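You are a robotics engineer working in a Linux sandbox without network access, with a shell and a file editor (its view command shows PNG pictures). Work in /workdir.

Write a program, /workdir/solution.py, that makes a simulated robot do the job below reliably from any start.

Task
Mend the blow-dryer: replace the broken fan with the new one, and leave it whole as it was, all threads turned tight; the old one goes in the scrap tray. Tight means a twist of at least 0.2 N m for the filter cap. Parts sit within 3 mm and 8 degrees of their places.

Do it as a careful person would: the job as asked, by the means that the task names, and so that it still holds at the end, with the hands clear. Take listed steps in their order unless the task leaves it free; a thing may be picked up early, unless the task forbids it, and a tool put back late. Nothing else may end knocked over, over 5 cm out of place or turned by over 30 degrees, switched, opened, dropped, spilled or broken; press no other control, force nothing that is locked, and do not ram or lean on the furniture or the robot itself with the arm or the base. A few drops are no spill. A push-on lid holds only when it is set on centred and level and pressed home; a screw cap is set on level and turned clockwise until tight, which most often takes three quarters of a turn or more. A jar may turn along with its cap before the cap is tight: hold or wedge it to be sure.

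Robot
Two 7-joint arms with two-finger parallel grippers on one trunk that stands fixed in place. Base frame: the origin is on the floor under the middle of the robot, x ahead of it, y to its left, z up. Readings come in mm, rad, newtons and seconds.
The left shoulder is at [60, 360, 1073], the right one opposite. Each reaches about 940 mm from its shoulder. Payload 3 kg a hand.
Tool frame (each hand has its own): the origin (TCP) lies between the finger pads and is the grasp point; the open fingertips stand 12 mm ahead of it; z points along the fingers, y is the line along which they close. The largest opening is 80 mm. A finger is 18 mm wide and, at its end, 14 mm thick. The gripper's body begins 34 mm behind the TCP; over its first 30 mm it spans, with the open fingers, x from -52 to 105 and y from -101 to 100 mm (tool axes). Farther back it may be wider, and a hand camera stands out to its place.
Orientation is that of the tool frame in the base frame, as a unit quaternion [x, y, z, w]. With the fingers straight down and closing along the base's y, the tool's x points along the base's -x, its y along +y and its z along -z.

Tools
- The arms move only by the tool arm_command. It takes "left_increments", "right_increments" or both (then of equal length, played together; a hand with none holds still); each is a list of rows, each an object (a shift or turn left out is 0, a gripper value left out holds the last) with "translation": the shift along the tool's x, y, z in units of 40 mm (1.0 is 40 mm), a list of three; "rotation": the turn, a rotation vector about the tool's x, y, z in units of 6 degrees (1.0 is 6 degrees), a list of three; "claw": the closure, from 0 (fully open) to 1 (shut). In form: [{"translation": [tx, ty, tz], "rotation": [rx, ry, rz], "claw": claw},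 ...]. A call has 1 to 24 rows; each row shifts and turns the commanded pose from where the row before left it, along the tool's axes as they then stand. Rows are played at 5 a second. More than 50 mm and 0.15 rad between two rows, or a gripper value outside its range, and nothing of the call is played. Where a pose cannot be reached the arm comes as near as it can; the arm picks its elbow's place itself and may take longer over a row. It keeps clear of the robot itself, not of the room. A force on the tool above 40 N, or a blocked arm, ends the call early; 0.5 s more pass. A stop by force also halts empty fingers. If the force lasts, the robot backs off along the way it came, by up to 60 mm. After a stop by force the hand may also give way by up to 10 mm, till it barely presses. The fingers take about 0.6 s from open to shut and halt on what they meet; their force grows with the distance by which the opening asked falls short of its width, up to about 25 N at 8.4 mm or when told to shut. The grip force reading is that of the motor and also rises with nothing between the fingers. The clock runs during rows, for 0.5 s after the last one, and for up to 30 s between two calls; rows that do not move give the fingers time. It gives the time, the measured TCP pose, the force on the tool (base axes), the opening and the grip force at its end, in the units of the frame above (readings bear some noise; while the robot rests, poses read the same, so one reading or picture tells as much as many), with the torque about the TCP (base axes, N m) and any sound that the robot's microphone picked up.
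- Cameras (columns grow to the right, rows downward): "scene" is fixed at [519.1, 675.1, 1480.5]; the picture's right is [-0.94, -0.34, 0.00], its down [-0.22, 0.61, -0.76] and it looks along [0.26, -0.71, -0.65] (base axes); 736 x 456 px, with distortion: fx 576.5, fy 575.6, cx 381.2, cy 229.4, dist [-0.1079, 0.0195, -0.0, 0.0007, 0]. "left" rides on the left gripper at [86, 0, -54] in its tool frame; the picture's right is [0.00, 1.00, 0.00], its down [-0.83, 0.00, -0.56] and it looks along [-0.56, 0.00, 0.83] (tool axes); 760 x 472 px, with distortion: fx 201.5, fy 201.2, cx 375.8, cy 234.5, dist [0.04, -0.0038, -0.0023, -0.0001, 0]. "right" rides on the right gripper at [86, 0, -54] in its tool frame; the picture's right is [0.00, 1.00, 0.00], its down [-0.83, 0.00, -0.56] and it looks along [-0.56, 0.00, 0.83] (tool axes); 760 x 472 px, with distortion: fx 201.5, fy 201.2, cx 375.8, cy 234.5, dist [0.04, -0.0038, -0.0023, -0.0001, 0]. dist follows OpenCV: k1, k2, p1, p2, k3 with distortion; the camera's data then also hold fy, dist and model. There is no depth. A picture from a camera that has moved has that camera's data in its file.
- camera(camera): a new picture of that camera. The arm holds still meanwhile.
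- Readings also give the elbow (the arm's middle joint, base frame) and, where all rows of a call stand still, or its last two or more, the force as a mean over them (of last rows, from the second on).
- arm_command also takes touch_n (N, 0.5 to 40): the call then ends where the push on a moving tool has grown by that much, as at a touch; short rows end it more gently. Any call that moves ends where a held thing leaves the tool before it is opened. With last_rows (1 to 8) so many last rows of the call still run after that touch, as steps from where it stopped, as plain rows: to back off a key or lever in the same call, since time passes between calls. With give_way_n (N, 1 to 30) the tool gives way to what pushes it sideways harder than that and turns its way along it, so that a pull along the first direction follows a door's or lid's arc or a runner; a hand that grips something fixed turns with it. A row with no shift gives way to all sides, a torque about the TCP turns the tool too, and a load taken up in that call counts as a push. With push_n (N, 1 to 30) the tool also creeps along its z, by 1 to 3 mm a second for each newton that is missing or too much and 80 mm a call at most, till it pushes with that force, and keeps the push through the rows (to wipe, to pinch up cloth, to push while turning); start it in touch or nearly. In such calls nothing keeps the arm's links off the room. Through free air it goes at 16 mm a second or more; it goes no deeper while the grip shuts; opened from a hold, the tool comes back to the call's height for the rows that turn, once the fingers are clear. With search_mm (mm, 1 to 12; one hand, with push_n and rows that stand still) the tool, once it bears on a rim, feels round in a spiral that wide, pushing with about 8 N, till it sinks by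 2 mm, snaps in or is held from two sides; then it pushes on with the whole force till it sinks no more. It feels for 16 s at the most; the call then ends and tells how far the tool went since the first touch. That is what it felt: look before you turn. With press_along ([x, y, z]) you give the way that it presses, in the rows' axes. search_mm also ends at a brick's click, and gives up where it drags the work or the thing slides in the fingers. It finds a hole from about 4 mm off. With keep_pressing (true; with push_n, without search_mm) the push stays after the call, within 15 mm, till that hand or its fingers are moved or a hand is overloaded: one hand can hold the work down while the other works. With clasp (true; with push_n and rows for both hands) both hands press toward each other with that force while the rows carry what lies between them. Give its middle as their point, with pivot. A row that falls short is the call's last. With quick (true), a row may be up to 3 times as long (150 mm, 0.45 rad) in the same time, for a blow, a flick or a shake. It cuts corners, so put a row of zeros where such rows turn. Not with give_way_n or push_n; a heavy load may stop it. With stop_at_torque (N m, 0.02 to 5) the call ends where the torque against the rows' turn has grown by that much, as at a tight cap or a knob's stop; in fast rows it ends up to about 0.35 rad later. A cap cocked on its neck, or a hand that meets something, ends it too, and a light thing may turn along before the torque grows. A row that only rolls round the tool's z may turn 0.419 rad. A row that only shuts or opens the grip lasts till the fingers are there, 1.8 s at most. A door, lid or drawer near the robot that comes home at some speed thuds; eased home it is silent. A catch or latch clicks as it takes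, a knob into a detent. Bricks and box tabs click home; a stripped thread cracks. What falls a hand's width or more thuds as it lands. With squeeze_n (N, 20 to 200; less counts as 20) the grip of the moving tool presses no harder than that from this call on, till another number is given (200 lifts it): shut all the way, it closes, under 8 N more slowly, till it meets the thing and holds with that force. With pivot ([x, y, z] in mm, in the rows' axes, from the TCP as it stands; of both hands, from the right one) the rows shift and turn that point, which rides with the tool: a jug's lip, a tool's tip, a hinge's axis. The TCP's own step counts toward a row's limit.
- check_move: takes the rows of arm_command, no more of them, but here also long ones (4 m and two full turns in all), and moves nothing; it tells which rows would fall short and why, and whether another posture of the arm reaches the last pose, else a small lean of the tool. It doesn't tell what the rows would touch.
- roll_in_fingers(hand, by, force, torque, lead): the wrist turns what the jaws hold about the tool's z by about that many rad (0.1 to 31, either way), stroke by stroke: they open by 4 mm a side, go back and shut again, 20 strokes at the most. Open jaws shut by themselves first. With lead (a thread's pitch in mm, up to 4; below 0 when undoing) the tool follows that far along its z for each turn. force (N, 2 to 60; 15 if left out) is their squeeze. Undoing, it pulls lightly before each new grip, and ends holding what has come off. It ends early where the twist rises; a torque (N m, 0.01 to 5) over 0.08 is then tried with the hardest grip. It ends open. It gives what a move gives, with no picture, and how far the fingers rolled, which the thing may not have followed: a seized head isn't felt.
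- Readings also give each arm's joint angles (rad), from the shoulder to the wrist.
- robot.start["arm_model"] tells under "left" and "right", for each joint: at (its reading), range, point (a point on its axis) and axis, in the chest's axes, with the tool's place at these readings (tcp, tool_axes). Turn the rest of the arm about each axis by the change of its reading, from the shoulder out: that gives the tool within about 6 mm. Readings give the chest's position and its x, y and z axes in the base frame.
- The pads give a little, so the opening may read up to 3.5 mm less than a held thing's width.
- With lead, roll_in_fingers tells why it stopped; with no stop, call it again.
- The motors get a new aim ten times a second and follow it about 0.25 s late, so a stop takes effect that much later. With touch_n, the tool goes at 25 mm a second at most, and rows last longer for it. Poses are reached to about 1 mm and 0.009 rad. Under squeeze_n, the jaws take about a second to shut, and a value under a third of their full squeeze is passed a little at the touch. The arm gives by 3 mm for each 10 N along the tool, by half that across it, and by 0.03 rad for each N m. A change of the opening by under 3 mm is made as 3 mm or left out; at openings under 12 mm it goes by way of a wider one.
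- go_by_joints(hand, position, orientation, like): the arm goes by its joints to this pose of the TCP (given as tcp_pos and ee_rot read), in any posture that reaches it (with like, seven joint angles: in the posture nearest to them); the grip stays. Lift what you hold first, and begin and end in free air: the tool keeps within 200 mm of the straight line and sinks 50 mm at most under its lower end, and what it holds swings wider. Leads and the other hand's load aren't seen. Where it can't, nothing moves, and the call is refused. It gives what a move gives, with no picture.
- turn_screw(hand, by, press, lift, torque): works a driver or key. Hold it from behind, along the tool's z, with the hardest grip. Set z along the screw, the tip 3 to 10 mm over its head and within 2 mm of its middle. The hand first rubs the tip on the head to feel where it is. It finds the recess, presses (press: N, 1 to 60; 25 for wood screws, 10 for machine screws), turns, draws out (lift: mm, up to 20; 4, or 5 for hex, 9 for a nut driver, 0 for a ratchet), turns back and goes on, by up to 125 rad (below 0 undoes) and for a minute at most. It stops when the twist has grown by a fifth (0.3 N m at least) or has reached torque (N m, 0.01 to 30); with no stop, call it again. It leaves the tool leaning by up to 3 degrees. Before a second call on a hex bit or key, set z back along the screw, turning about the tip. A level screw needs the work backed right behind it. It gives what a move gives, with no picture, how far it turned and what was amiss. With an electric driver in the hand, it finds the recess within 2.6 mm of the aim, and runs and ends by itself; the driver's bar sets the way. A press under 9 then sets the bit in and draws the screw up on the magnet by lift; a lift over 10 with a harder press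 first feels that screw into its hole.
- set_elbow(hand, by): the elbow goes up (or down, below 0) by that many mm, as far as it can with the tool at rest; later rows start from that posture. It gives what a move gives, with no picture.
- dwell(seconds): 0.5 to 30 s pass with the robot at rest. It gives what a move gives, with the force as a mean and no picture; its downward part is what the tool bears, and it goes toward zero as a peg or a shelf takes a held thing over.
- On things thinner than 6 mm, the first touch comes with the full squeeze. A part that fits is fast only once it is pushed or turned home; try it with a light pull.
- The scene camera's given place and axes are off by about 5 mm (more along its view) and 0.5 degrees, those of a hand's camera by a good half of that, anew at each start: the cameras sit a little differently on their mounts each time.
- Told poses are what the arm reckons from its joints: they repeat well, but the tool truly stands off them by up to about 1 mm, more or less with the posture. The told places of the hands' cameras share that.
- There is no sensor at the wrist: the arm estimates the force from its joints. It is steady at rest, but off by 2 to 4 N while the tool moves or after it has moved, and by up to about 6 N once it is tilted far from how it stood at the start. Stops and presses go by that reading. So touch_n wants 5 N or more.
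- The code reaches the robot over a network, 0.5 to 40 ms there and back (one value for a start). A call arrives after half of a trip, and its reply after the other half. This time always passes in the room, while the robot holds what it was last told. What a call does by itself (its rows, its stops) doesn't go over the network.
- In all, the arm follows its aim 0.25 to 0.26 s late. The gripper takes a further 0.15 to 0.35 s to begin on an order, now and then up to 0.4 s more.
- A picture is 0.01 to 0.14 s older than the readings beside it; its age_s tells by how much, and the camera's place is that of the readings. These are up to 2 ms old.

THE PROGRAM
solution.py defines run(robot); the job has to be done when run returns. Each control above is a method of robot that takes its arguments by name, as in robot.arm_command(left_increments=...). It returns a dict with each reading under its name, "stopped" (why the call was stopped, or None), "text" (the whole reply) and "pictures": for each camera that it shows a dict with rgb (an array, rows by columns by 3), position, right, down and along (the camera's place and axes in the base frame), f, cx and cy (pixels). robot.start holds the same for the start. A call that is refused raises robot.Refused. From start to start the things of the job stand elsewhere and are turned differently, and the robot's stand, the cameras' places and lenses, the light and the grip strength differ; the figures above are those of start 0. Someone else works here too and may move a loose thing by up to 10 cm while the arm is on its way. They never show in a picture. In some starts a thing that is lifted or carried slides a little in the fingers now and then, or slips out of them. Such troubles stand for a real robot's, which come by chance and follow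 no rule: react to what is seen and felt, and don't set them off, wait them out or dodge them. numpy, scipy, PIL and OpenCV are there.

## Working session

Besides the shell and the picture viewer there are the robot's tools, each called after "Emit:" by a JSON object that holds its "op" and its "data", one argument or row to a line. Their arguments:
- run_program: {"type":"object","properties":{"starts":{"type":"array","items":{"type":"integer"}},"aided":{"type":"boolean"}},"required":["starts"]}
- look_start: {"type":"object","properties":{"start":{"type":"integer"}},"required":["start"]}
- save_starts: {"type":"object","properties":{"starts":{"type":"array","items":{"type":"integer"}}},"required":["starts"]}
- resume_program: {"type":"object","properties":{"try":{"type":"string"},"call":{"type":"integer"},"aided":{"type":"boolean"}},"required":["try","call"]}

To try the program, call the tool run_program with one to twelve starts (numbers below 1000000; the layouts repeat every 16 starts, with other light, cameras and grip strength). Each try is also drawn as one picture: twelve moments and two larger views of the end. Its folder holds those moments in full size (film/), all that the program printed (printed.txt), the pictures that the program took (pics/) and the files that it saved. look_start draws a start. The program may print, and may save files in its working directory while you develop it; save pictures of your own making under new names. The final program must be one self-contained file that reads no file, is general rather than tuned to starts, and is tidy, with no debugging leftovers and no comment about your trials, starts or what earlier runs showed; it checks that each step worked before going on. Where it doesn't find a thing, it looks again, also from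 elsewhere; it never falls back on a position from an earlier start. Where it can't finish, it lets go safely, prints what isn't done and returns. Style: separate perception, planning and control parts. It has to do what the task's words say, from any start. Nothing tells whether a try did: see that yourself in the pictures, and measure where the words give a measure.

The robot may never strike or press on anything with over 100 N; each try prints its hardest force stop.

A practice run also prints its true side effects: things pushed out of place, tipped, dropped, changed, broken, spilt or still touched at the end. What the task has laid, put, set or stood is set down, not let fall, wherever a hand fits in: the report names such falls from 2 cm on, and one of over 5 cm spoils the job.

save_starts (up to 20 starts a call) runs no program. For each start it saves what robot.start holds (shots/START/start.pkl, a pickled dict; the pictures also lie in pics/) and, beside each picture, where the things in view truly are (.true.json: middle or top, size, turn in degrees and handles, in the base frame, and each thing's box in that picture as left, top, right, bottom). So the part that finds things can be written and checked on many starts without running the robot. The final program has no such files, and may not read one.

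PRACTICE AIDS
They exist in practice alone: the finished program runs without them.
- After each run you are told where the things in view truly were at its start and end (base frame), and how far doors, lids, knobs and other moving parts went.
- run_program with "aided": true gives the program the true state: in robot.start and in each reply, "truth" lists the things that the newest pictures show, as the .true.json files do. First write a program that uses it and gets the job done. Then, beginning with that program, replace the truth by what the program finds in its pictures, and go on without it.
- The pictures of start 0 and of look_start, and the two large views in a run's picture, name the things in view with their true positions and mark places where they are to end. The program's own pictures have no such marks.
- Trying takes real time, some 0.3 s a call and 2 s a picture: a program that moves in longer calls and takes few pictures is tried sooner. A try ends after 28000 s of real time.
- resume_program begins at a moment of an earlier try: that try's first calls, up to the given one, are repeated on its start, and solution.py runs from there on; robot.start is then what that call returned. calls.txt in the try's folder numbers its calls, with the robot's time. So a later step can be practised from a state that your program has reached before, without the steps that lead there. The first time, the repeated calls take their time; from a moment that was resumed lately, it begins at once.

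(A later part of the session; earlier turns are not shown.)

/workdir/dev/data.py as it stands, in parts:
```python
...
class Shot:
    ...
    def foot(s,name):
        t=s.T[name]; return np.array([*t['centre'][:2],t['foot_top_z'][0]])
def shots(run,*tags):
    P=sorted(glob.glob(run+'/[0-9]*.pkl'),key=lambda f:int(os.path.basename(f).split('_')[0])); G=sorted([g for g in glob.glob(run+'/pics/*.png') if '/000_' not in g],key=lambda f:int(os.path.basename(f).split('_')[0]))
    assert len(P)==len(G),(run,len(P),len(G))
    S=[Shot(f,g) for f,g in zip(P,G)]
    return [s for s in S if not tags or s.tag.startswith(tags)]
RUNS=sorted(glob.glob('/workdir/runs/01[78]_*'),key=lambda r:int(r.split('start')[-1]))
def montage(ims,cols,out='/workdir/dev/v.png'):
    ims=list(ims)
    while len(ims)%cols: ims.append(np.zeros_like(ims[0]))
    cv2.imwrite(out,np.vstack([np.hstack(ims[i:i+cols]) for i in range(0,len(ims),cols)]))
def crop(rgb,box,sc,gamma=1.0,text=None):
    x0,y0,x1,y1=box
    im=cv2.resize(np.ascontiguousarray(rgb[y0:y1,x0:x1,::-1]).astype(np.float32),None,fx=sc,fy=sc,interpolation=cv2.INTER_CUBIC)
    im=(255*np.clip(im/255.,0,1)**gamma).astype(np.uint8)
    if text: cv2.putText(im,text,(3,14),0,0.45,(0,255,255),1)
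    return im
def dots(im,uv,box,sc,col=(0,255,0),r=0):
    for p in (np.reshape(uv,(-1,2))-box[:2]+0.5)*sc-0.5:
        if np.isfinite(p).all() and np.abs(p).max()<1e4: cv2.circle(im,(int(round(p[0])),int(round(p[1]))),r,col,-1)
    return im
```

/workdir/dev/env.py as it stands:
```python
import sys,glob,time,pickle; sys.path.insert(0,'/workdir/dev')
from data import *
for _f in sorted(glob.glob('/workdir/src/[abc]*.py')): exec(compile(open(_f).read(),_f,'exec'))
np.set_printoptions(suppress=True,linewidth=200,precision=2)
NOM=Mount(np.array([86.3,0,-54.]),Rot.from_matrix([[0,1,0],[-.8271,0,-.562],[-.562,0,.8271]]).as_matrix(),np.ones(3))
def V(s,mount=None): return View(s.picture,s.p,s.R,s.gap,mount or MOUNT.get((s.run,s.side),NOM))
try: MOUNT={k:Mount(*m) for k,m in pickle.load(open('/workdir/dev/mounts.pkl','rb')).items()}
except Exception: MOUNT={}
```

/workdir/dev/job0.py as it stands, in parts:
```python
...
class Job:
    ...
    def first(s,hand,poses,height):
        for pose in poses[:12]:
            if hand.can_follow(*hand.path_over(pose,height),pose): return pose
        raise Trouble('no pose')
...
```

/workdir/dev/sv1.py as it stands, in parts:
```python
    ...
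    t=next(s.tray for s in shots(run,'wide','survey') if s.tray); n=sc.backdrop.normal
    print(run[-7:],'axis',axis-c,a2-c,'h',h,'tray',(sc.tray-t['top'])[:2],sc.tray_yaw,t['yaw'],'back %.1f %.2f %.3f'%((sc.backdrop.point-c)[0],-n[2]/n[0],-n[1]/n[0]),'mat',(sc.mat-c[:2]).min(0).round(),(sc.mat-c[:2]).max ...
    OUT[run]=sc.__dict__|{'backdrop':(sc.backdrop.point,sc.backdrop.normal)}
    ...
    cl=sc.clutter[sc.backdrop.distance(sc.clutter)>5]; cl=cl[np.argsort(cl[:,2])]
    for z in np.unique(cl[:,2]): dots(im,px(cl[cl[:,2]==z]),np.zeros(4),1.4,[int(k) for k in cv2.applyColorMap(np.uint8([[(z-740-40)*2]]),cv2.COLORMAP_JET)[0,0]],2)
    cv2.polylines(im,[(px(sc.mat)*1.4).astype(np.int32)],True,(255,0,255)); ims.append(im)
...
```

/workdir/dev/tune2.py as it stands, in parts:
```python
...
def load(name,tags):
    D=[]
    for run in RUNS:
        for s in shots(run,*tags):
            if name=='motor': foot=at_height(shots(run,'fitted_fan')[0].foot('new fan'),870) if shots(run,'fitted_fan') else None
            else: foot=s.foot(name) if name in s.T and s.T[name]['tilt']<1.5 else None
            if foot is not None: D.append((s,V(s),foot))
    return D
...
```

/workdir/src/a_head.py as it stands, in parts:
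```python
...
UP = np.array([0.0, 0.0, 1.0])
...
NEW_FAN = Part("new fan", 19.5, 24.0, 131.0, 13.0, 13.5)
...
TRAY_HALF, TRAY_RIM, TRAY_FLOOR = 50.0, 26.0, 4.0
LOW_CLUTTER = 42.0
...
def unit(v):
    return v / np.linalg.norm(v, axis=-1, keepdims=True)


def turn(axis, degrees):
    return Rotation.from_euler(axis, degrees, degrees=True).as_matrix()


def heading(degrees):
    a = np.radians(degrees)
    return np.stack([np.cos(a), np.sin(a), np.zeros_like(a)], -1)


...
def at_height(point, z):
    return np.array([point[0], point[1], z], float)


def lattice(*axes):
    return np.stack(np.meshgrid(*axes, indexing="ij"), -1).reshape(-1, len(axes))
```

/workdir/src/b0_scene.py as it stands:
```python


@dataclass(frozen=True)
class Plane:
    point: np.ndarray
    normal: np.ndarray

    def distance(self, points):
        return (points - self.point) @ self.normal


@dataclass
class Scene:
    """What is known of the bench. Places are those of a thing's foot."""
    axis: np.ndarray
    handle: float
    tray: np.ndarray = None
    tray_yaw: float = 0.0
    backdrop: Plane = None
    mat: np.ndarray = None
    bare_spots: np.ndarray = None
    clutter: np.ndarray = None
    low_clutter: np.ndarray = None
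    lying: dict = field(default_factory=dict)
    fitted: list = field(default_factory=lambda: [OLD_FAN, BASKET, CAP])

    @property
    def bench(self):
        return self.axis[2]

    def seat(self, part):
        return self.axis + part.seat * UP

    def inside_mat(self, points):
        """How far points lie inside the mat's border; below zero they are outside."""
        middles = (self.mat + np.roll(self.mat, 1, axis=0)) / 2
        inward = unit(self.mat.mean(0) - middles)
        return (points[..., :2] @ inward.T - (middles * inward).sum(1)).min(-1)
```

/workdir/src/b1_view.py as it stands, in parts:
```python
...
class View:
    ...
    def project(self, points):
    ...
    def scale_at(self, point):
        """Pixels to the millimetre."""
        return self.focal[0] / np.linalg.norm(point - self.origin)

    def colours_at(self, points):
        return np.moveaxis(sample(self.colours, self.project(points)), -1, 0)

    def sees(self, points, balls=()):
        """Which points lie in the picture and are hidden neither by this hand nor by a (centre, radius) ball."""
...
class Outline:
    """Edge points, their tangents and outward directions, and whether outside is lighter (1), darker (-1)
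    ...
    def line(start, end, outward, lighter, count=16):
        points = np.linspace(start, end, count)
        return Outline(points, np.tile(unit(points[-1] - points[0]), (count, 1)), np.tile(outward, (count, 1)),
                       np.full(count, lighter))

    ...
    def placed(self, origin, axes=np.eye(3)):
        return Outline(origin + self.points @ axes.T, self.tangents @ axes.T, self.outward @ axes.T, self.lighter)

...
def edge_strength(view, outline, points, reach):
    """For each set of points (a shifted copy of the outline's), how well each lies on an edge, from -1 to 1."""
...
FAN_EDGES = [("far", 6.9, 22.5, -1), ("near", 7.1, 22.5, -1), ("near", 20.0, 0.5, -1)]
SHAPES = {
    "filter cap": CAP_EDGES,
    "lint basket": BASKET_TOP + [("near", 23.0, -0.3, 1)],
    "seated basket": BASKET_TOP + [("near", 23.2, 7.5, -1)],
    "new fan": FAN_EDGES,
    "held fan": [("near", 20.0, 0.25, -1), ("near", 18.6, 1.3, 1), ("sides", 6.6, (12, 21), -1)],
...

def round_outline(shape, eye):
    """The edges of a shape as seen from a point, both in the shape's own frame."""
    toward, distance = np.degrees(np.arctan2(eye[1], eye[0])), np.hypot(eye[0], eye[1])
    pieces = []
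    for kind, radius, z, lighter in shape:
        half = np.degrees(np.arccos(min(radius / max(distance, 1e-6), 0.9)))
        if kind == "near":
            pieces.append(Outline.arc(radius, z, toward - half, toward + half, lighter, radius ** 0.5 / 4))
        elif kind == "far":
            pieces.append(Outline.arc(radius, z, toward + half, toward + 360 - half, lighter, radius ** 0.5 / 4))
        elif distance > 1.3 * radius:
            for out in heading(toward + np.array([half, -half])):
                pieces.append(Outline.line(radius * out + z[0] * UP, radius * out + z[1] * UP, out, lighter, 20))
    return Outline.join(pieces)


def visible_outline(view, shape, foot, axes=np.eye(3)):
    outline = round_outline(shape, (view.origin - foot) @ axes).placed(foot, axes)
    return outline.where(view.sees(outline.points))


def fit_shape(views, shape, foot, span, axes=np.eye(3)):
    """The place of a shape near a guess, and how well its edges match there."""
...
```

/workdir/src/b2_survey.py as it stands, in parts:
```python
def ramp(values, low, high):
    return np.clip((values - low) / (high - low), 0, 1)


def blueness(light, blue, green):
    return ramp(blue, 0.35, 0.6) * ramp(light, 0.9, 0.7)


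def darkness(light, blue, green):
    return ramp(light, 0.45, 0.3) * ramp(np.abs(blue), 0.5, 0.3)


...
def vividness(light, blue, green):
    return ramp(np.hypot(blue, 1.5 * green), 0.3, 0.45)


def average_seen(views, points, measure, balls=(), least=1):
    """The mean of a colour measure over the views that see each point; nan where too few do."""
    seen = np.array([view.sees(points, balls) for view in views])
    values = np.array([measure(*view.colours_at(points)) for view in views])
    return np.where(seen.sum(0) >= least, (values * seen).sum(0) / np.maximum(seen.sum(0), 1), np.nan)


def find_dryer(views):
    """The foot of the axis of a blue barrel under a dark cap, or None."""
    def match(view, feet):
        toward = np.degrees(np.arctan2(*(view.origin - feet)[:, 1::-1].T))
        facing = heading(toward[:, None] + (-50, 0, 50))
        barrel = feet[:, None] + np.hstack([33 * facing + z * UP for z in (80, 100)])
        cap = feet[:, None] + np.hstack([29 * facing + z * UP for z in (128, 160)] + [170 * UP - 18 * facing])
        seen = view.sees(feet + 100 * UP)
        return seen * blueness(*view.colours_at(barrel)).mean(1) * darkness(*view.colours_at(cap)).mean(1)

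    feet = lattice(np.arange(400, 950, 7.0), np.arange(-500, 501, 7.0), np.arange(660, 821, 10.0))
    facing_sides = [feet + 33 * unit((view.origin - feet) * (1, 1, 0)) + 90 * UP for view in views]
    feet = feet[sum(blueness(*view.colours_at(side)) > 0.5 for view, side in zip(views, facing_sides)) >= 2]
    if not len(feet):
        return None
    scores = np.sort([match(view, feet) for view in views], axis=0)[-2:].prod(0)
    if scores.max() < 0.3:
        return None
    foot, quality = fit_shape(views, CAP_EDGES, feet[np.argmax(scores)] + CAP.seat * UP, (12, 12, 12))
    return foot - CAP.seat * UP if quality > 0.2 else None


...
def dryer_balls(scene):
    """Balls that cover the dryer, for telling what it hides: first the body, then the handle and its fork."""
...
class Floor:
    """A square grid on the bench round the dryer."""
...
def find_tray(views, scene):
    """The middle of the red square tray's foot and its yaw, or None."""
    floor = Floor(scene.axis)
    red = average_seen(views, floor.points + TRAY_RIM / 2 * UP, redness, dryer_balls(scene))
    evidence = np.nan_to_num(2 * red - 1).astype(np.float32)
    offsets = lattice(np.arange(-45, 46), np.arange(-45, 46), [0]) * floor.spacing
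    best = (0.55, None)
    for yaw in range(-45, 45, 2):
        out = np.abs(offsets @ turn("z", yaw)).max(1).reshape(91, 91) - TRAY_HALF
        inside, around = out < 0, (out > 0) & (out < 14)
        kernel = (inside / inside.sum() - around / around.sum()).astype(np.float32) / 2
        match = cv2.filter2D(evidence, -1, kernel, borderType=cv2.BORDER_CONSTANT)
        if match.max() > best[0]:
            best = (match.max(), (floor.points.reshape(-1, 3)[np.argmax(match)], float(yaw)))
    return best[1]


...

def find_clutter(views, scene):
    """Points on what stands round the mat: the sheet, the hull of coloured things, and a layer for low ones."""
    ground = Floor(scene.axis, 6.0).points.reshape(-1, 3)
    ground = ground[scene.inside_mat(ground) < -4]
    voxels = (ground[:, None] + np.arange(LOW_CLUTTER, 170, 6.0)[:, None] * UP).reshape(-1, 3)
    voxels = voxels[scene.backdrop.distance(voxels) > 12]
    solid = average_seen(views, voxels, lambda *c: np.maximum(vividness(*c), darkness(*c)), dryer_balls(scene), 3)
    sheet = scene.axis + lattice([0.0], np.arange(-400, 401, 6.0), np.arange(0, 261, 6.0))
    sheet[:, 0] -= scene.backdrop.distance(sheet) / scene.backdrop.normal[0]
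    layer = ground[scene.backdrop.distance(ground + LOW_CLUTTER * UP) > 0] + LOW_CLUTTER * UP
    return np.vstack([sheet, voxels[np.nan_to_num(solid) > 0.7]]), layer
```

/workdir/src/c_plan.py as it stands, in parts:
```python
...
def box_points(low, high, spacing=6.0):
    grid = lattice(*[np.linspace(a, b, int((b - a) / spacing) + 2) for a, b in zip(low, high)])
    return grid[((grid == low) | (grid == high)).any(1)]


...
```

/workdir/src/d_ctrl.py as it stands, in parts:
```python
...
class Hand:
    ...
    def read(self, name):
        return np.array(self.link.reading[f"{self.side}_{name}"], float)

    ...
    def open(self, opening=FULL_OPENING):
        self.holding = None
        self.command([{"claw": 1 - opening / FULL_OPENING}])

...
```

```bash
cd /workdir && python3 -W ignore - <<'EOF'
exec(open('/workdir/dev/env.py').read())
R=[];L=[]
for run in RUNS:
    c=at_height(shots(run,'seated_cap')[0].foot('filter cap'),740)
    for s in shots(run,'wide','survey'):
        view=V(s); t=np.degrees(np.arctan2(*(view.origin-c)[1::-1]))
        P=np.array([[c+30*heading(t+a)+z*UP for a in (-60,-45,-30,0,30,45,60)] for z in range(60,180,8)])
        R.append(blueness(*view.colours_at(P))); L.append(darkness(*view.colours_at(P)))
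for z,b,d in zip(range(60,180,8),np.mean(R,0),np.mean(L,0)): print(z,b,d)
EOF
```

```text
60 [0.   0.01 0.05 0.34 0.07 0.   0.  ] [0.15 0.09 0.13 0.05 0.06 0.   0.  ]
68 [0.02 0.06 0.28 0.64 0.26 0.06 0.  ] [0.3  0.25 0.15 0.02 0.1  0.06 0.02]
76 [0.15 0.34 0.69 0.86 0.58 0.3  0.09] [0.37 0.25 0.12 0.03 0.11 0.15 0.11]
84 [0.42 0.7  0.89 0.95 0.76 0.57 0.34] [0.24 0.17 0.03 0.01 0.09 0.16 0.17]
92 [0.66 0.83 0.97 0.98 0.81 0.69 0.51] [0.2  0.11 0.   0.   0.11 0.16 0.15]
100 [0.96 0.97 1.   1.   0.86 0.79 0.64] [0.02 0.02 0.   0.   0.06 0.08 0.06]
108 [0.96 1.   1.   1.   0.97 0.85 0.71] [0.   0.   0.   0.   0.   0.02 0.02]
116 [0.68 0.92 0.95 0.95 0.9  0.7  0.39] [0.11 0.02 0.02 0.02 0.02 0.12 0.2 ]
124 [0.03 0.02 0.   0.   0.   0.   0.01] [0.58 0.95 1.   1.   0.99 0.97 0.53]
132 [0. 0. 0. 0. 0. 0. 0.] [0.47 1.   1.   1.   0.99 0.99 0.43]
140 [0. 0. 0. 0. 0. 0. 0.] [0.46 1.   1.   1.   0.99 0.98 0.34]
148 [0. 0. 0. 0. 0. 0. 0.] [0.32 1.   1.   1.   1.   0.97 0.22]
156 [0. 0. 0. 0. 0. 0. 0.] [0.26 1.   1.   1.   1.   0.97 0.21]
164 [0. 0. 0. 0. 0. 0. 0.] [0.25 1.   1.   1.   1.   0.97 0.29]
172 [0. 0. 0. 0. 0. 0. 0.] [0.34 0.76 0.73 0.84 0.88 0.88 0.4 ]
```

```bash
cd /workdir && python3 - <<'EOF'
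s=open('src/b2_survey.py').read()
s=s.replace('''        facing = heading(toward[:, None] + (-50, 0, 50))
        barrel = feet[:, None] + np.hstack([33 * facing + z * UP for z in (80, 100)])
        cap = feet[:, None] + np.hstack([29 * facing + z * UP for z in (128, 160)] + [170 * UP - 18 * facing])
''','''        facing = 30 * heading(toward[:, None] + (-38, 0, 38))
        barrel = feet[:, None] + np.hstack([facing + z * UP for z in (92, 110)])
        cap = feet[:, None] + np.hstack([facing + z * UP for z in (126, 144, 162)] + [170 * UP - facing / 2])
''').replace('feet + 33 * unit((view.origin - feet) * (1, 1, 0)) + 90 * UP','feet + 30 * unit((view.origin - feet) * (1, 1, 0)) + 100 * UP').replace('ramp(light, 0.45, 0.3)','ramp(light, 0.55, 0.35)').replace('if scores.max() < 0.3','if scores.max() < 0.25')
open('src/b2_survey.py','w').write(s)
EOF
python3 -W ignore dev/sv1.py
```

```text
_start1 axis [-0.35  0.44 -2.04] [-0.48  0.41 -1.86] h 66.5 tray [7.52 0.41] -1.0 -90.0 back 111.1 0.58 -0.026 mat [-184. -196.] [104. 198.] 308 [0.4 0.6 0.2 1.  0.2 0.2]
_start2 axis [ 0.53 -0.41 -0.47] [ 0.09 -0.68 -0.55] h 64.5 tray [10.09 -0.68] -1.0 -90.0 back 104.1 0.56 0.006 mat [-184. -197.] [100. 195.] 325 [0.3 0.5 0.2 1.  0.2 0.2]
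_start3 axis [-0.4  -1.16 -0.42] [-0.21 -0.75 -0.3 ] h 65.5 tray [ 7.79 -0.75] -1.0 -90.0 back 109.9 0.57 -0.012 mat [-184. -197.] [102. 195.] 261 [0.3 0.5 0.2 0.9 0.2 0.2]
_start4 axis [ 0.73 -0.81 -1.8 ] [ 0.05 -0.77 -1.42] h 65.0 tray [ 6.05 -0.77] 1.0 -90.0 back 113.0 0.57 0.026 mat [-184. -197.] [104. 197.] 300 [0.3 0.5 0.2 0.9 0.2 0.2]
_start5 axis [-2.5   1.14 -0.14] [-1.71  0.92  0.2 ] h 64.5 tray [6.29 0.92] 1.0 -90.0 back 104.7 0.55 -0.009 mat [-186. -195.] [100. 197.] 267 [0.3 0.5 0.2 1.  0.2 0.2]
_start6 axis [ 2.92 -1.58 -1.65] [ 1.54 -1.03 -1.18] h 64.5 tray [ 9.54 -3.03] -1.0 -90.0 back 110.0 0.59 -0.016 mat [-182. -197.] [104. 195.] 319 [0.3 0.6 0.2 1.  0.2 0.2]
_start7 axis [ 0.84 -1.58 -1.76] [ 0.57 -1.4  -1.17] h 65.0 tray [ 8.57 -1.4 ] 1.0 -90.0 back 108.5 0.57 -0.000 mat [-183. -197.] [103. 197.] 323 [0.3 0.6 0.2 1.  0.2 0.2]
_start8 axis [ 1.46 -1.15 -1.17] [-0.04 -0.43 -0.46] h 65.0 tray [ 7.96 -2.43] -1.0 -90.0 back 117.9 0.58 0.010 mat [-184. -194.] [104. 196.] 253 [0.3 0.5 0.2 1.  0.2 0.2]
_start9 axis [ 1.26 -0.7  -1.38] [ 0.58 -0.29 -0.59] h 65.0 tray [ 8.58 -0.29] 1.0 -90.0 back 107.3 0.58 -0.007 mat [-183. -196.] [101. 196.] 271 [0.3 0.6 0.2 1.  0.2 0.2]
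start10 axis [ 0.82 -2.11 -0.89] [-0.34 -1.21 -0.01] h 65.5 tray [ 7.66 -1.21] 1.0 -90.0 back 112.9 0.59 0.014 mat [-184. -197.] [104. 195.] 266 [0.3 0.5 0.3 1.1 0.2 0.2]
start11 axis [-0.49 -0.01 -0.37] [-0.3  -0.17 -0.37] h 65.5 tray [1.7  0.83] -7.0 -7.0 back 104.9 0.58 -0.007 mat [-184. -196.] [100. 196.] 200 [0.3 0.6 0.3 1.  0.2 0.2]
start12 axis [ 0.66 -0.11 -0.59] [ 0.3  -0.16  0.17] h 64.5 tray [ 8.3  -0.16] 1.0 -90.0 back 107.9 0.57 -0.004 mat [-184. -194.] [102. 196.] 275 [0.3 0.6 0.3 1.  0.2 0.2]
start13 axis [-1.02 -1.12  1.96] [ 0.54 -1.07  1.18] h 66.0 tray [8.54 0.93] 1.0 -90.0 back 108.1 0.57 0.007 mat [-183. -197.] [103. 193.] 269 [0.3 0.6 0.3 1.  0.2 0.2]
```

View /workdir/dev/v.png

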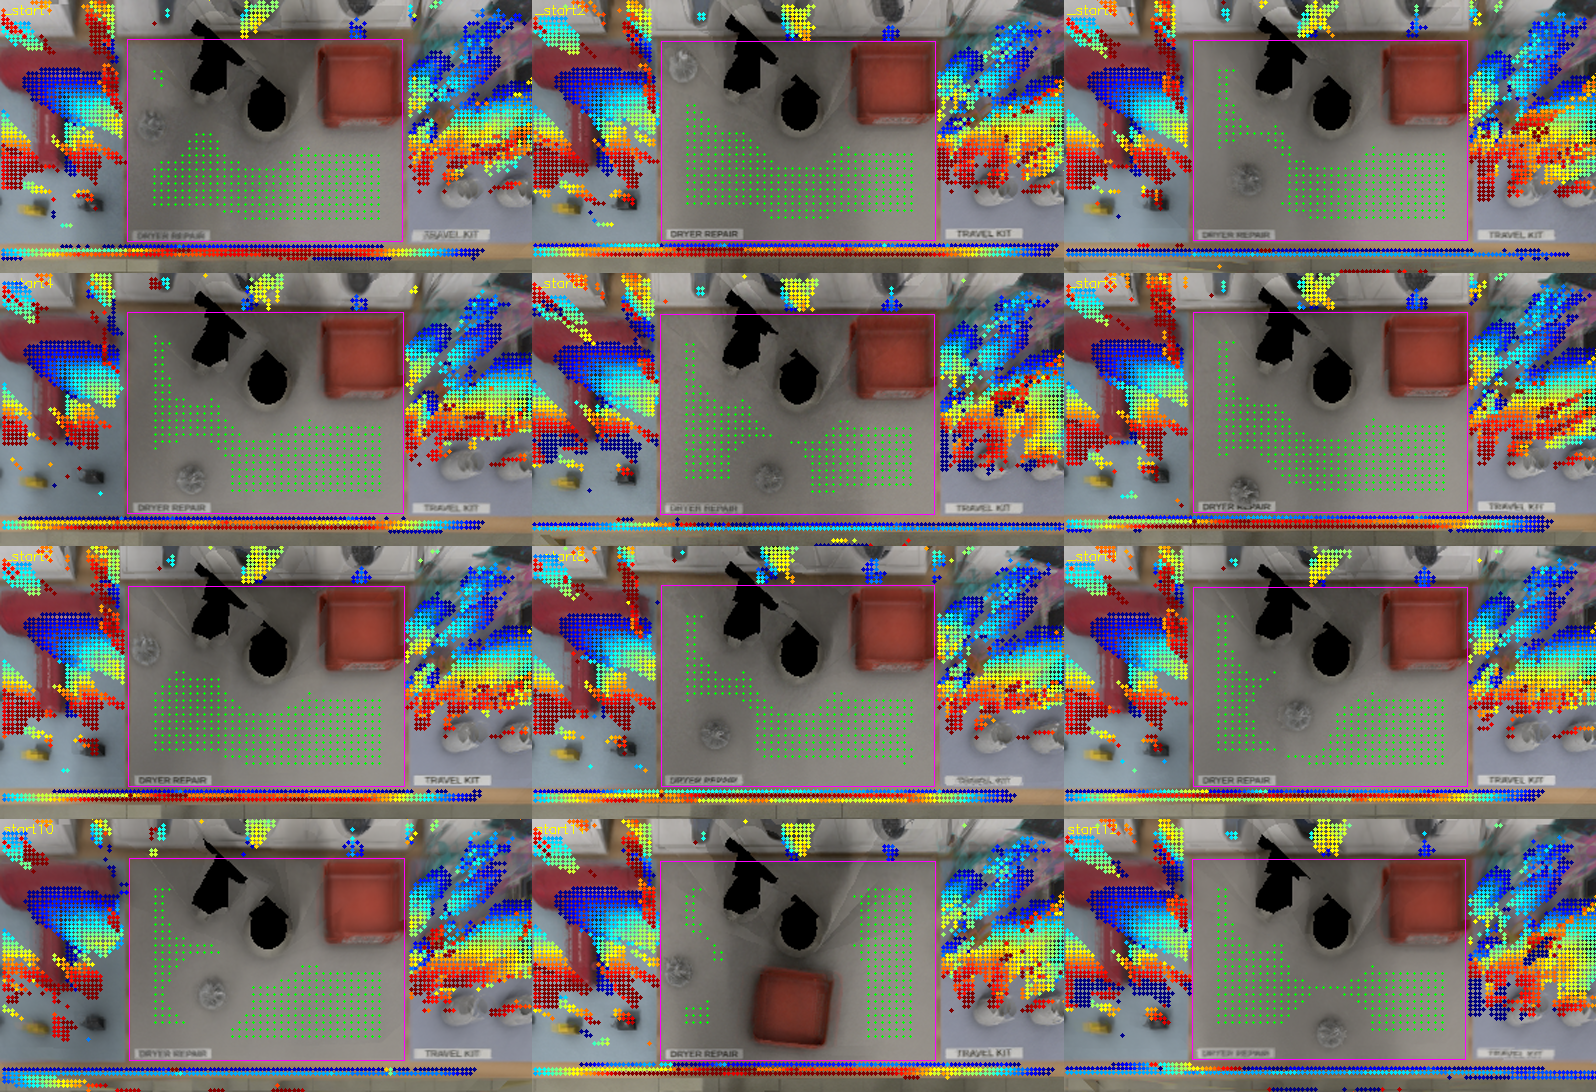

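```bash
cd /workdir && python3 - <<'EOF'
s=open('src/b2_survey.py').read()
s=s.replace('ramp(np.hypot(blue, 1.5 * green), 0.3, 0.45)','ramp(np.hypot(blue / 2, 2 * green), 0.3, 0.45)')
a=s.index('def find_clutter')
s=s[:a]+'''def find_clutter(views, scene):
    """Points on the sheet and on the columns that look coloured from every view, and a layer for low things."""
    ground = Floor(scene.axis, 6.0).points.reshape(-1, 3)
    ground = ground[(scene.inside_mat(ground) < -4) & (scene.backdrop.distance(ground) > 0)]
    columns = ground[:, None] + np.arange(0, 170, 6.0)[:, None] * UP
    solid = np.nan_to_num(average_seen(views, columns, vividness, dryer_balls(scene), 3))
    filled = np.cumsum(solid, axis=1) / np.arange(1, solid.shape[1] + 1)
    standing = np.logical_or.accumulate(((solid > 0.85) & (filled > 0.7))[:, ::-1], axis=1)[:, ::-1]
    sheet = scene.axis + lattice([0.0], np.arange(-400, 401, 6.0), np.arange(0, 261, 6.0))
    sheet[:, 0] -= scene.backdrop.distance(sheet) / scene.backdrop.normal[0]
    return np.vstack([sheet, columns[standing]]), ground + LOW_CLUTTER * UP
'''
open('src/b2_survey.py','w').write(s)
s=open('dev/sv1.py').read()
s=s.replace("int(k) for k in cv2.applyColorMap(np.uint8([[(z-740-40)*2]])","int(k) for k in cv2.applyColorMap(np.uint8([[np.clip((z-738)*2,0,255)]])")
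s=s.replace("print(run[-7:],'axis'","cl=sc.clutter[sc.backdrop.distance(sc.clutter)>1]-c; print([cl[np.linalg.norm(cl[:,:2]-o,axis=1)<25,2].max(initial=0).round() for o in ((62,-231),(60,-295),(-20,-295),(-25,-228),(60,250))],cl[:,2].max().round())\n    if 0: print(run[-7:],'axis'")
open('dev/sv1.py','w').write(s)
EOF
python3 -W ignore dev/sv1.py | sed 's/np.float64//g'
```

```text
[(82.0), (82.0), (94.0), (46.0), (58.0)] 106.0
[(83.0), (89.0), (107.0), (53.0), (65.0)] 107.0
[(90.0), (84.0), (102.0), (54.0), (60.0)] 102.0
[(83.0), (83.0), (101.0), (53.0), (65.0)] 101.0
[(84.0), (84.0), (108.0), (54.0), (60.0)] 108.0
[(83.0), (83.0), (95.0), (59.0), (59.0)] 95.0
[(89.0), (83.0), (101.0), (53.0), (59.0)] 101.0
[(84.0), (84.0), (102.0), (54.0), (66.0)] 102.0
[(83.0), (83.0), (95.0), (59.0), (59.0)] 95.0
[(84.0), (84.0), (120.0), (54.0), (60.0)] 120.0
[(90.0), (84.0), (102.0), (54.0), (60.0)] 102.0
[(84.0), (84.0), (96.0), (60.0), (60.0)] 96.0
[(85.0), (85.0), (109.0), (55.0), (61.0)] 109.0
```

View /workdir/dev/v.png

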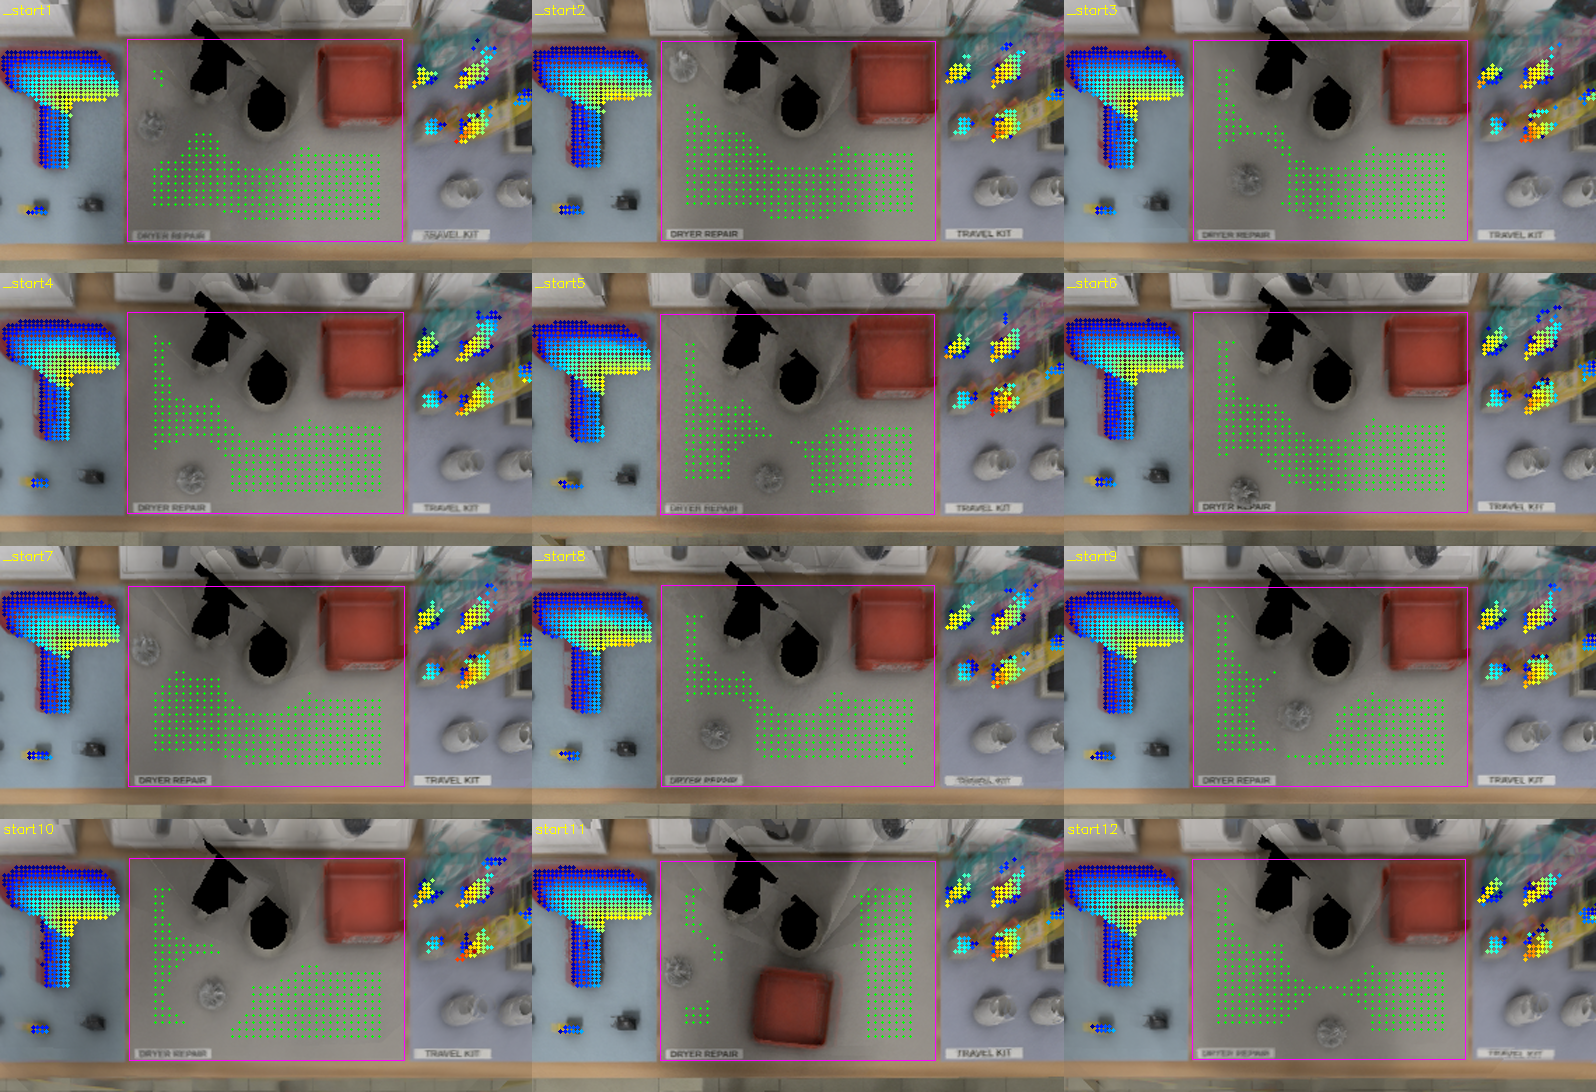

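```bash
cd /workdir && python3 -W ignore - <<'EOF'
exec(open('/workdir/dev/env.py').read())
ims=[]
for run in (RUNS[0],RUNS[10]):
    S=shots(run,'survey')[:3]+shots(run,'tray_high','tray_low','tray_done')
    for s in S:
        v=V(s); t=s.tray or next(x.tray for x in S if x.tray); c=at_height(t['top'],740); print(t) if s is S[0] else 0
        p=v.project(c+13*UP).astype(int); h=int(85*v.scale_at(c)); box=(max(p[0]-h,0),max(p[1]-h,0),max(p[0]-h,0)+2*h,max(p[1]-h,0)+2*h); sc=400/(2*h)
        im=crop(s.rgb,box,sc,0.8,s.name[4:])
        for z in (0,26):
            P=box_points((-50,-50,z),(50,50,z+0.01),4); P=P[np.abs(P[:,:2]).max(1)==50]@turn('z',t['yaw']).T+c
            dots(im,v.project(P),np.array(box),sc,(0,255,0) if z else (255,255,0))
        ims.append(cv2.resize(im,(400,400)))
montage(ims,4)
EOF
```

```text
{'name': 'scrap tray', 'top': [758.0, -118.0, 744.0], 'size': [94.0, 94.0], 'yaw': -90.0}
{'name': 'scrap tray', 'top': [614.0, 75.0, 744.0], 'size': [94.0, 94.0], 'yaw': -7.0}
```

View /workdir/dev/v.png

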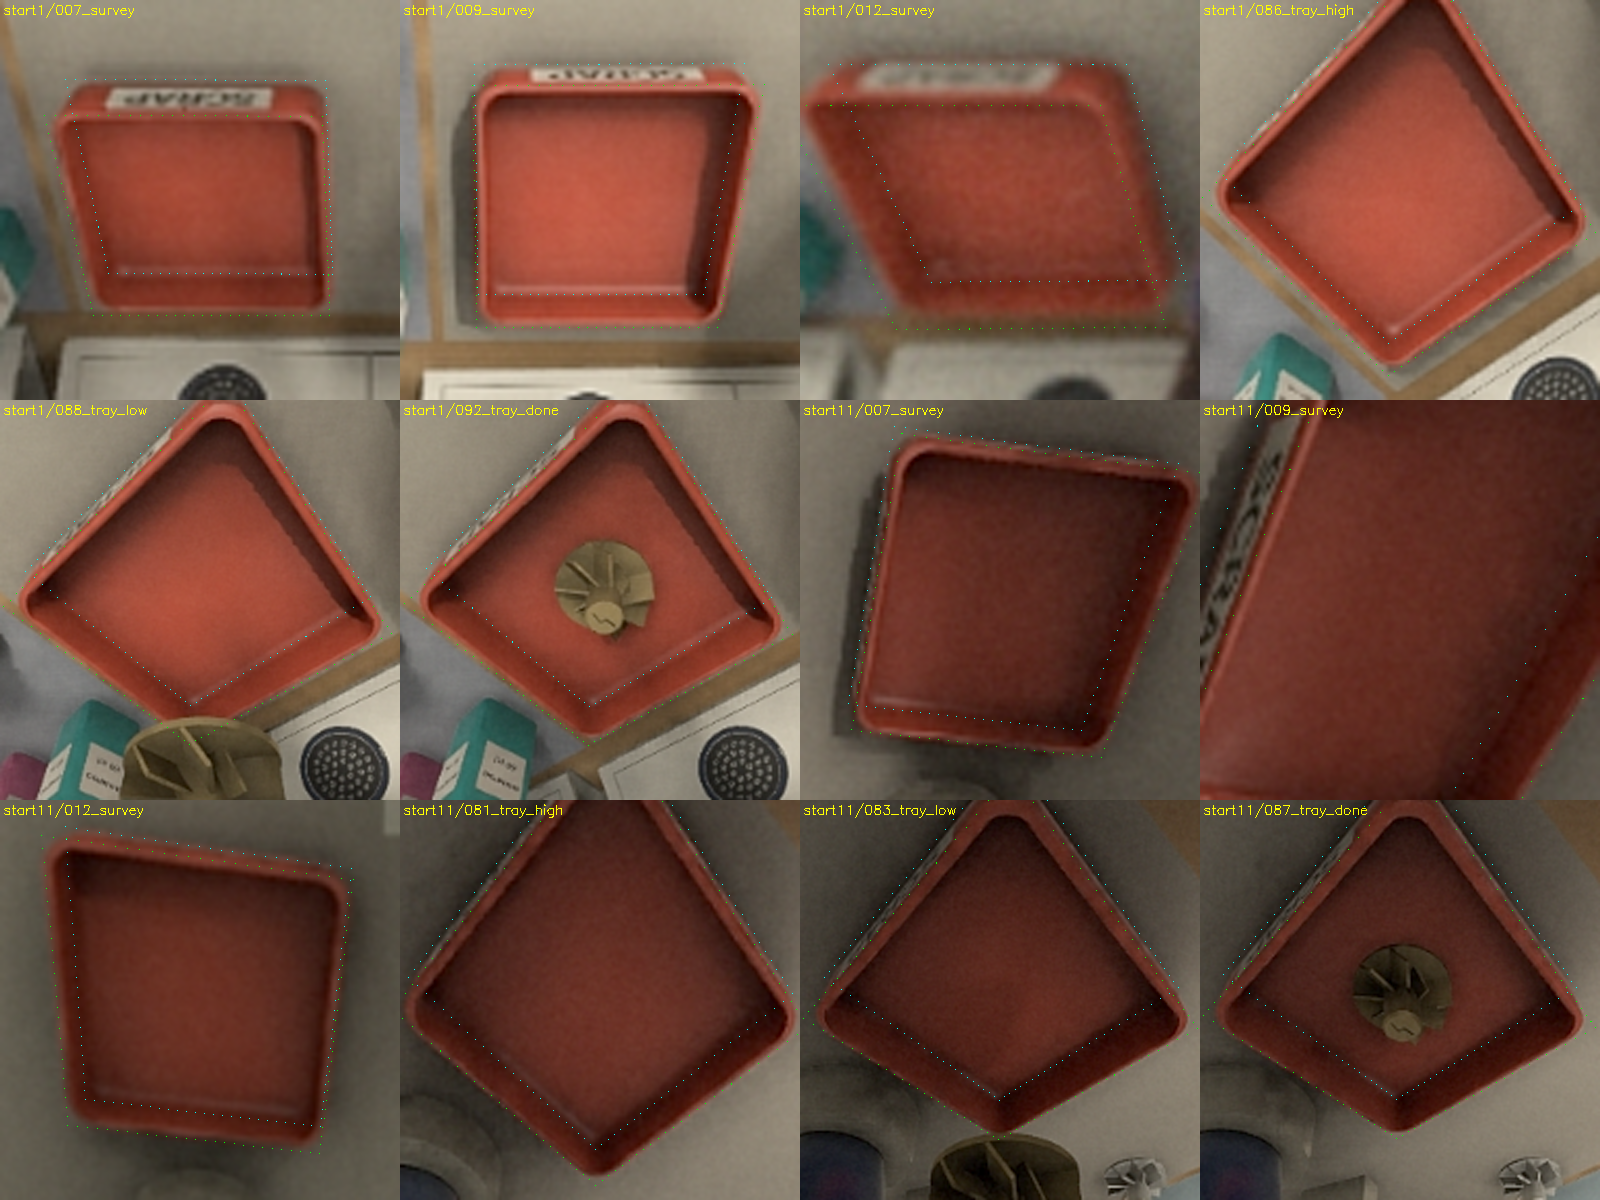

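```bash
cd /workdir && python3 - <<'EOF'
s=open('src/b1_view.py').read()
s=s.replace('''        elif distance > 1.3 * radius:
''','''        elif kind == "square":
            for out in heading(np.arange(0, 360, 90)):
                middle = radius * out + z[0 if eye @ out > radius else 1] * UP
                along = 0.8 * radius * np.cross(UP, out)
                pieces.append(Outline.line(middle - along, middle + along, out, lighter, 30))
        elif distance > 1.3 * radius:
''').replace('def round_outline','def shape_outline').replace('round_outline(shape, (view','shape_outline(shape, (view')
s=s.replace('SHAPES = {','TRAY_EDGES = [("square", 49.0, (1.0, 25.0), 0)]\nSHAPES = {')
open('src/b1_view.py','w').write(s)
s=open('src/b2_survey.py').read()
s=s.replace('''floor.points + TRAY_RIM / 2 * UP''','''floor.points + 0.7 * TRAY_RIM * UP''')
s=s.replace('''    best = (0.55, None)
''','''    best = (0.5, None, None)
''').replace('''            best = (match.max(), (floor.points.reshape(-1, 3)[np.argmax(match)], float(yaw)))
    return best[1]
''','''            best = (match.max(), floor.points.reshape(-1, 3)[np.argmax(match)], float(yaw))
    _, foot, yaw = best
    return None if foot is None else (fit_shape(views, TRAY_EDGES, foot, (9, 9, 0), turn("z", yaw))[0], yaw)
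''')
s=s.replace('''    ground = Floor(scene.axis, 6.0).points.reshape(-1, 3)
    ground = ground[(scene.inside_mat(ground) < -4) & (scene.backdrop.distance(ground) > 0)]
    columns = ground[:, None] + np.arange(0, 170, 6.0)[:, None] * UP
    solid = np.nan_to_num(average_seen(views, columns, vividness, dryer_balls(scene), 3))
    filled = np.cumsum(solid, axis=1) / np.arange(1, solid.shape[1] + 1)
    standing = np.logical_or.accumulate(((solid > 0.85) & (filled > 0.7))[:, ::-1], axis=1)[:, ::-1]
''','''    ground = Floor(scene.axis, 6.0).points
    off_mat = (scene.inside_mat(ground) < -4) & (scene.backdrop.distance(ground) > 0)
    levels = np.arange(0, 170, 6.0)
    columns = ground[:, :, None] + levels[:, None] * UP
    solid = np.nan_to_num(average_seen(views, columns, vividness, dryer_balls(scene), 3))
    filled = np.cumsum(solid, axis=-1) / np.arange(1, len(levels) + 1)
    tops = (levels * ((solid > 0.85) & (filled > 0.7))).max(-1) * off_mat
    tops = np.maximum(tops, ndimage.maximum_filter(tops, 3) - 6)
    standing = (levels <= tops[..., None]) & (levels > LOW_CLUTTER) & off_mat[..., None]
''').replace('ground + LOW_CLUTTER * UP\n','ground[off_mat] + LOW_CLUTTER * UP\n')
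open('src/b2_survey.py','w').write(s)
EOF
sed -i 's/round_outline/shape_outline/g' dev/*.py
cat > src/b3_parts.py <<'EOF'


def edge_map(views, shape, feet, balls):
    """How well an upright shape's edges match at each of some places that lie close together."""
    middle, total, count = feet.mean(0), np.zeros(len(feet)), np.zeros(len(feet))
    for view in views:
        outline = shape_outline(shape, view.origin - middle, 2.0).placed(middle)
        seen = view.sees(feet + 10 * UP, balls) & view.sees(feet + 25 * UP, balls)
        if seen.any():
            reach = max(1.0, 1.2 * view.scale_at(middle))
            total[seen] += edge_strength(view, outline, outline.points + (feet[seen] - middle)[:, None], reach).mean(1)
            count += seen
    return total / (count + 0.25)


def candidates(views, scene, part, around, radius, count=4):
    """The places within a radius where the part may be standing on the bench, likeliest first."""
    tile = lattice(np.arange(-24, 25, 2.0), np.arange(-24, 25, 2.0), [0.0])
    steps = np.arange(-(radius + 25) // 50, (radius + 25) // 50 + 1) * 50
    feet, scores = [], []
    for offset in lattice(steps, steps, [0.0]):
        places = at_height(around, scene.bench) + offset + tile
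        places = places[(np.linalg.norm((places - around)[:, :2], axis=1) < radius) & scene.has_room(places, part)]
        if len(places):
            feet.append(places)
            scores.append(edge_map(views, SHAPES[part.name], places, dryer_balls(scene)))
    if not feet:
        return []
    feet, scores, found = np.vstack(feet), np.concatenate(scores), []
    for _ in range(count):
        best = feet[np.argmax(scores)]
        scores[np.linalg.norm(feet - best, axis=1) < 12] = -1
        found.append(fit_shape(views, SHAPES[part.name], best, (2.5, 2.5, 0)))
    return sorted(found, key=lambda item: -item[1])
EOF
python3 - <<'EOF'
s=open('/workdir/src/b1_view.py').read()
s=s.replace('def shape_outline(shape, eye):','def shape_outline(shape, eye, sparse=1.0):').replace('radius ** 0.5 / 4','spacing').replace('''        half = np.degrees(np.arccos(min(radius / max(distance, 1e-6), 0.9)))
''','''        half = np.degrees(np.arccos(min(radius / max(distance, 1e-6), 0.9)))
        spacing = sparse * radius ** 0.5 / 4
''').replace("out, lighter, 20))","out, lighter, int(20 / sparse)))")
open('/workdir/src/b1_view.py','w').write(s)
s=open('/workdir/src/b0_scene.py').read()
s+='''
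    def has_room(self, feet, part):
        """Where a part could stand: before the sheet and beside the dryer's stand."""
        return ((self.backdrop.distance(feet) > 0.7 * part.radius)
                & (np.linalg.norm((feet - self.axis)[..., :2], axis=-1) > 28 + part.radius))
'''
open('/workdir/src/b0_scene.py','w').write(s)
s=open('/workdir/dev/env.py').read()
s+='''
def SC(run):
    d=pickle.load(open('/workdir/dev/scenes.pkl','rb'))[run]; return Scene(**(d|{'backdrop':Plane(*d['backdrop'])}))
'''
open('/workdir/dev/env.py','w').write(s)
EOF
sed -i 's/if 0: print/if 1: print/' dev/sv1.py; python3 -W ignore dev/sv1.py | grep axis | cut -c1-130
cat > dev/pf1.py <<'EOF'
exec(open('/workdir/dev/env.py').read())
for run in RUNS:
    sc=SC(run); S=shots(run,'wide','survey'); A=[V(s) for s in S]; t=time.time()
    tr=next(s.foot('new fan') for s in S if 'new fan' in s.T)
    C=candidates(A[2:],sc,NEW_FAN,sc.axis-(40,0,0),300)
    print(run[-7:],(tr-sc.axis).round(),[(np.linalg.norm((f-tr)[:2]).round(1).item(),round(q,2)) for f,q in C],(C[1][0]-sc.axis).round(),'%.1fs'%(time.time()-t))
EOF
python3 -W ignore dev/pf1.py
```

```text
_start1 axis [-0.35  0.44 -2.04] [-0.48  0.41 -1.86] h 66.5 tray [-0.47  0.61] -1.0 -90.0 back 111.1 0.58 -0.026 mat [-184. -196.]
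_start2 axis [ 0.53 -0.41 -0.47] [ 0.09 -0.68 -0.55] h 64.5 tray [ 3.37 -1.57] -1.0 -90.0 back 104.1 0.56 0.006 mat [-184. -197.] 
_start3 axis [-0.4  -1.16 -0.42] [-0.21 -0.75 -0.3 ] h 65.5 tray [ 9.98 -1.3 ] 1.0 -90.0 back 109.9 0.57 -0.012 mat [-184. -197.] 
_start4 axis [ 0.73 -0.81 -1.8 ] [ 0.05 -0.77 -1.42] h 65.0 tray [ 9.61 -1.46] -1.0 -90.0 back 113.0 0.57 0.026 mat [-184. -197.] 
_start5 axis [-2.5   1.14 -0.14] [-1.71  0.92  0.2 ] h 64.5 tray [8.03 0.46] 1.0 -90.0 back 104.7 0.55 -0.009 mat [-186. -195.] [1
_start6 axis [ 2.92 -1.58 -1.65] [ 1.54 -1.03 -1.18] h 64.5 tray [ 2.07 -2.38] -1.0 -90.0 back 110.0 0.59 -0.016 mat [-182. -197.]
_start7 axis [ 0.84 -1.58 -1.76] [ 0.57 -1.4  -1.17] h 65.0 tray [10.5  -2.06] -1.0 -90.0 back 108.5 0.57 -0.000 mat [-183. -197.]
_start8 axis [ 1.46 -1.15 -1.17] [-0.04 -0.43 -0.46] h 65.0 tray [ 3.68 -0.43] -1.0 -90.0 back 117.9 0.58 0.010 mat [-184. -194.] 
_start9 axis [ 1.26 -0.7  -1.38] [ 0.58 -0.29 -0.59] h 65.0 tray [10.35 -0.98] 1.0 -90.0 back 107.3 0.58 -0.007 mat [-183. -196.] 
start10 axis [ 0.82 -2.11 -0.89] [-0.34 -1.21 -0.01] h 65.5 tray [10.44 -1.87] 1.0 -90.0 back 112.9 0.59 0.014 mat [-184. -197.] [
start11 axis [-0.49 -0.01 -0.37] [-0.3  -0.17 -0.37] h 65.5 tray [ 0.34 -0.32] -7.0 -7.0 back 104.9 0.58 -0.007 mat [-184. -196.] 
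start12 axis [ 0.66 -0.11 -0.59] [ 0.3  -0.16  0.17] h 64.5 tray [10.65 -0.39] 1.0 -90.0 back 107.9 0.57 -0.004 mat [-184. -194.] 
start13 axis [-1.02 -1.12  1.96] [ 0.54 -1.07  1.18] h 66.0 tray [11.39 -1.44] 1.0 -90.0 back 108.1 0.57 0.007 mat [-183. -197.] [
_start1 [-19. 162.   2.] [(2.7, 0.3), (441.8, 0.12), (458.7, 0.12), (417.6, 0.1)] [-179. -250.    0.] 1.4s
_start2 [ 63. 167.   1.] [(0.4, 0.38), (484.7, 0.16), (243.3, 0.12), (238.3, 0.1)] [-107. -287.    0.] 1.4s
_start3 [-98. 117.   0.] [(0.7, 0.3), (382.9, 0.13), (77.4, 0.13), (323.4, 0.12)] [-177. -258.    0.] 1.5s
_start4 [-134.  108.    1.] [(1.4, 0.35), (43.7, 0.14), (307.2, 0.12), (42.3, 0.12)] [-176.  121.    0.] 1.4s
_start5 [-130.   40.   -0.] [(1.5, 0.31), (327.4, 0.17), (301.8, 0.16), (270.2, 0.15)] [-109. -287.    0.] 1.5s
_start6 [-156.  124.    1.] [(0.7, 0.35), (415.1, 0.18), (381.8, 0.16), (425.5, 0.16)] [-110. -289.    0.] 1.5s
_start7 [ 10. 174.   1.] [(1.3, 0.41), (477.6, 0.16), (472.8, 0.13), (203.2, 0.11)] [-110. -288.    0.] 1.5s
_start8 [-110.  117.    0.] [(0.8, 0.34), (349.2, 0.14), (418.9, 0.12), (398.6, 0.1)] [-184. -224.    0.] 1.5s
_start9 [-84.  48.   1.] [(0.3, 0.38), (319.2, 0.13), (115.7, 0.12), (103.0, 0.1)] [-176. -257.    0.] 1.5s
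start10 [-91.  80.   0.] [(1.5, 0.35), (350.0, 0.14), (290.5, 0.12), (315.4, 0.11)] [-176. -259.    0.] 1.6s
start11 [-58. 171.   0.] [(1.5, 0.35), (437.7, 0.17), (386.7, 0.12), (118.5, 0.09)] [-177. -250.    0.] 1.5s
start12 [-147.    1.   -0.] [(0.6, 0.28), (290.0, 0.17), (316.1, 0.15), (198.9, 0.11)] [-110. -286.    0.] 1.5s
start13 [-71. 138.  -1.] [(1.7, 0.38), (107.2, 0.17), (412.0, 0.16), (111.4, 0.15)] [-176.  118.    0.] 1.5s
```

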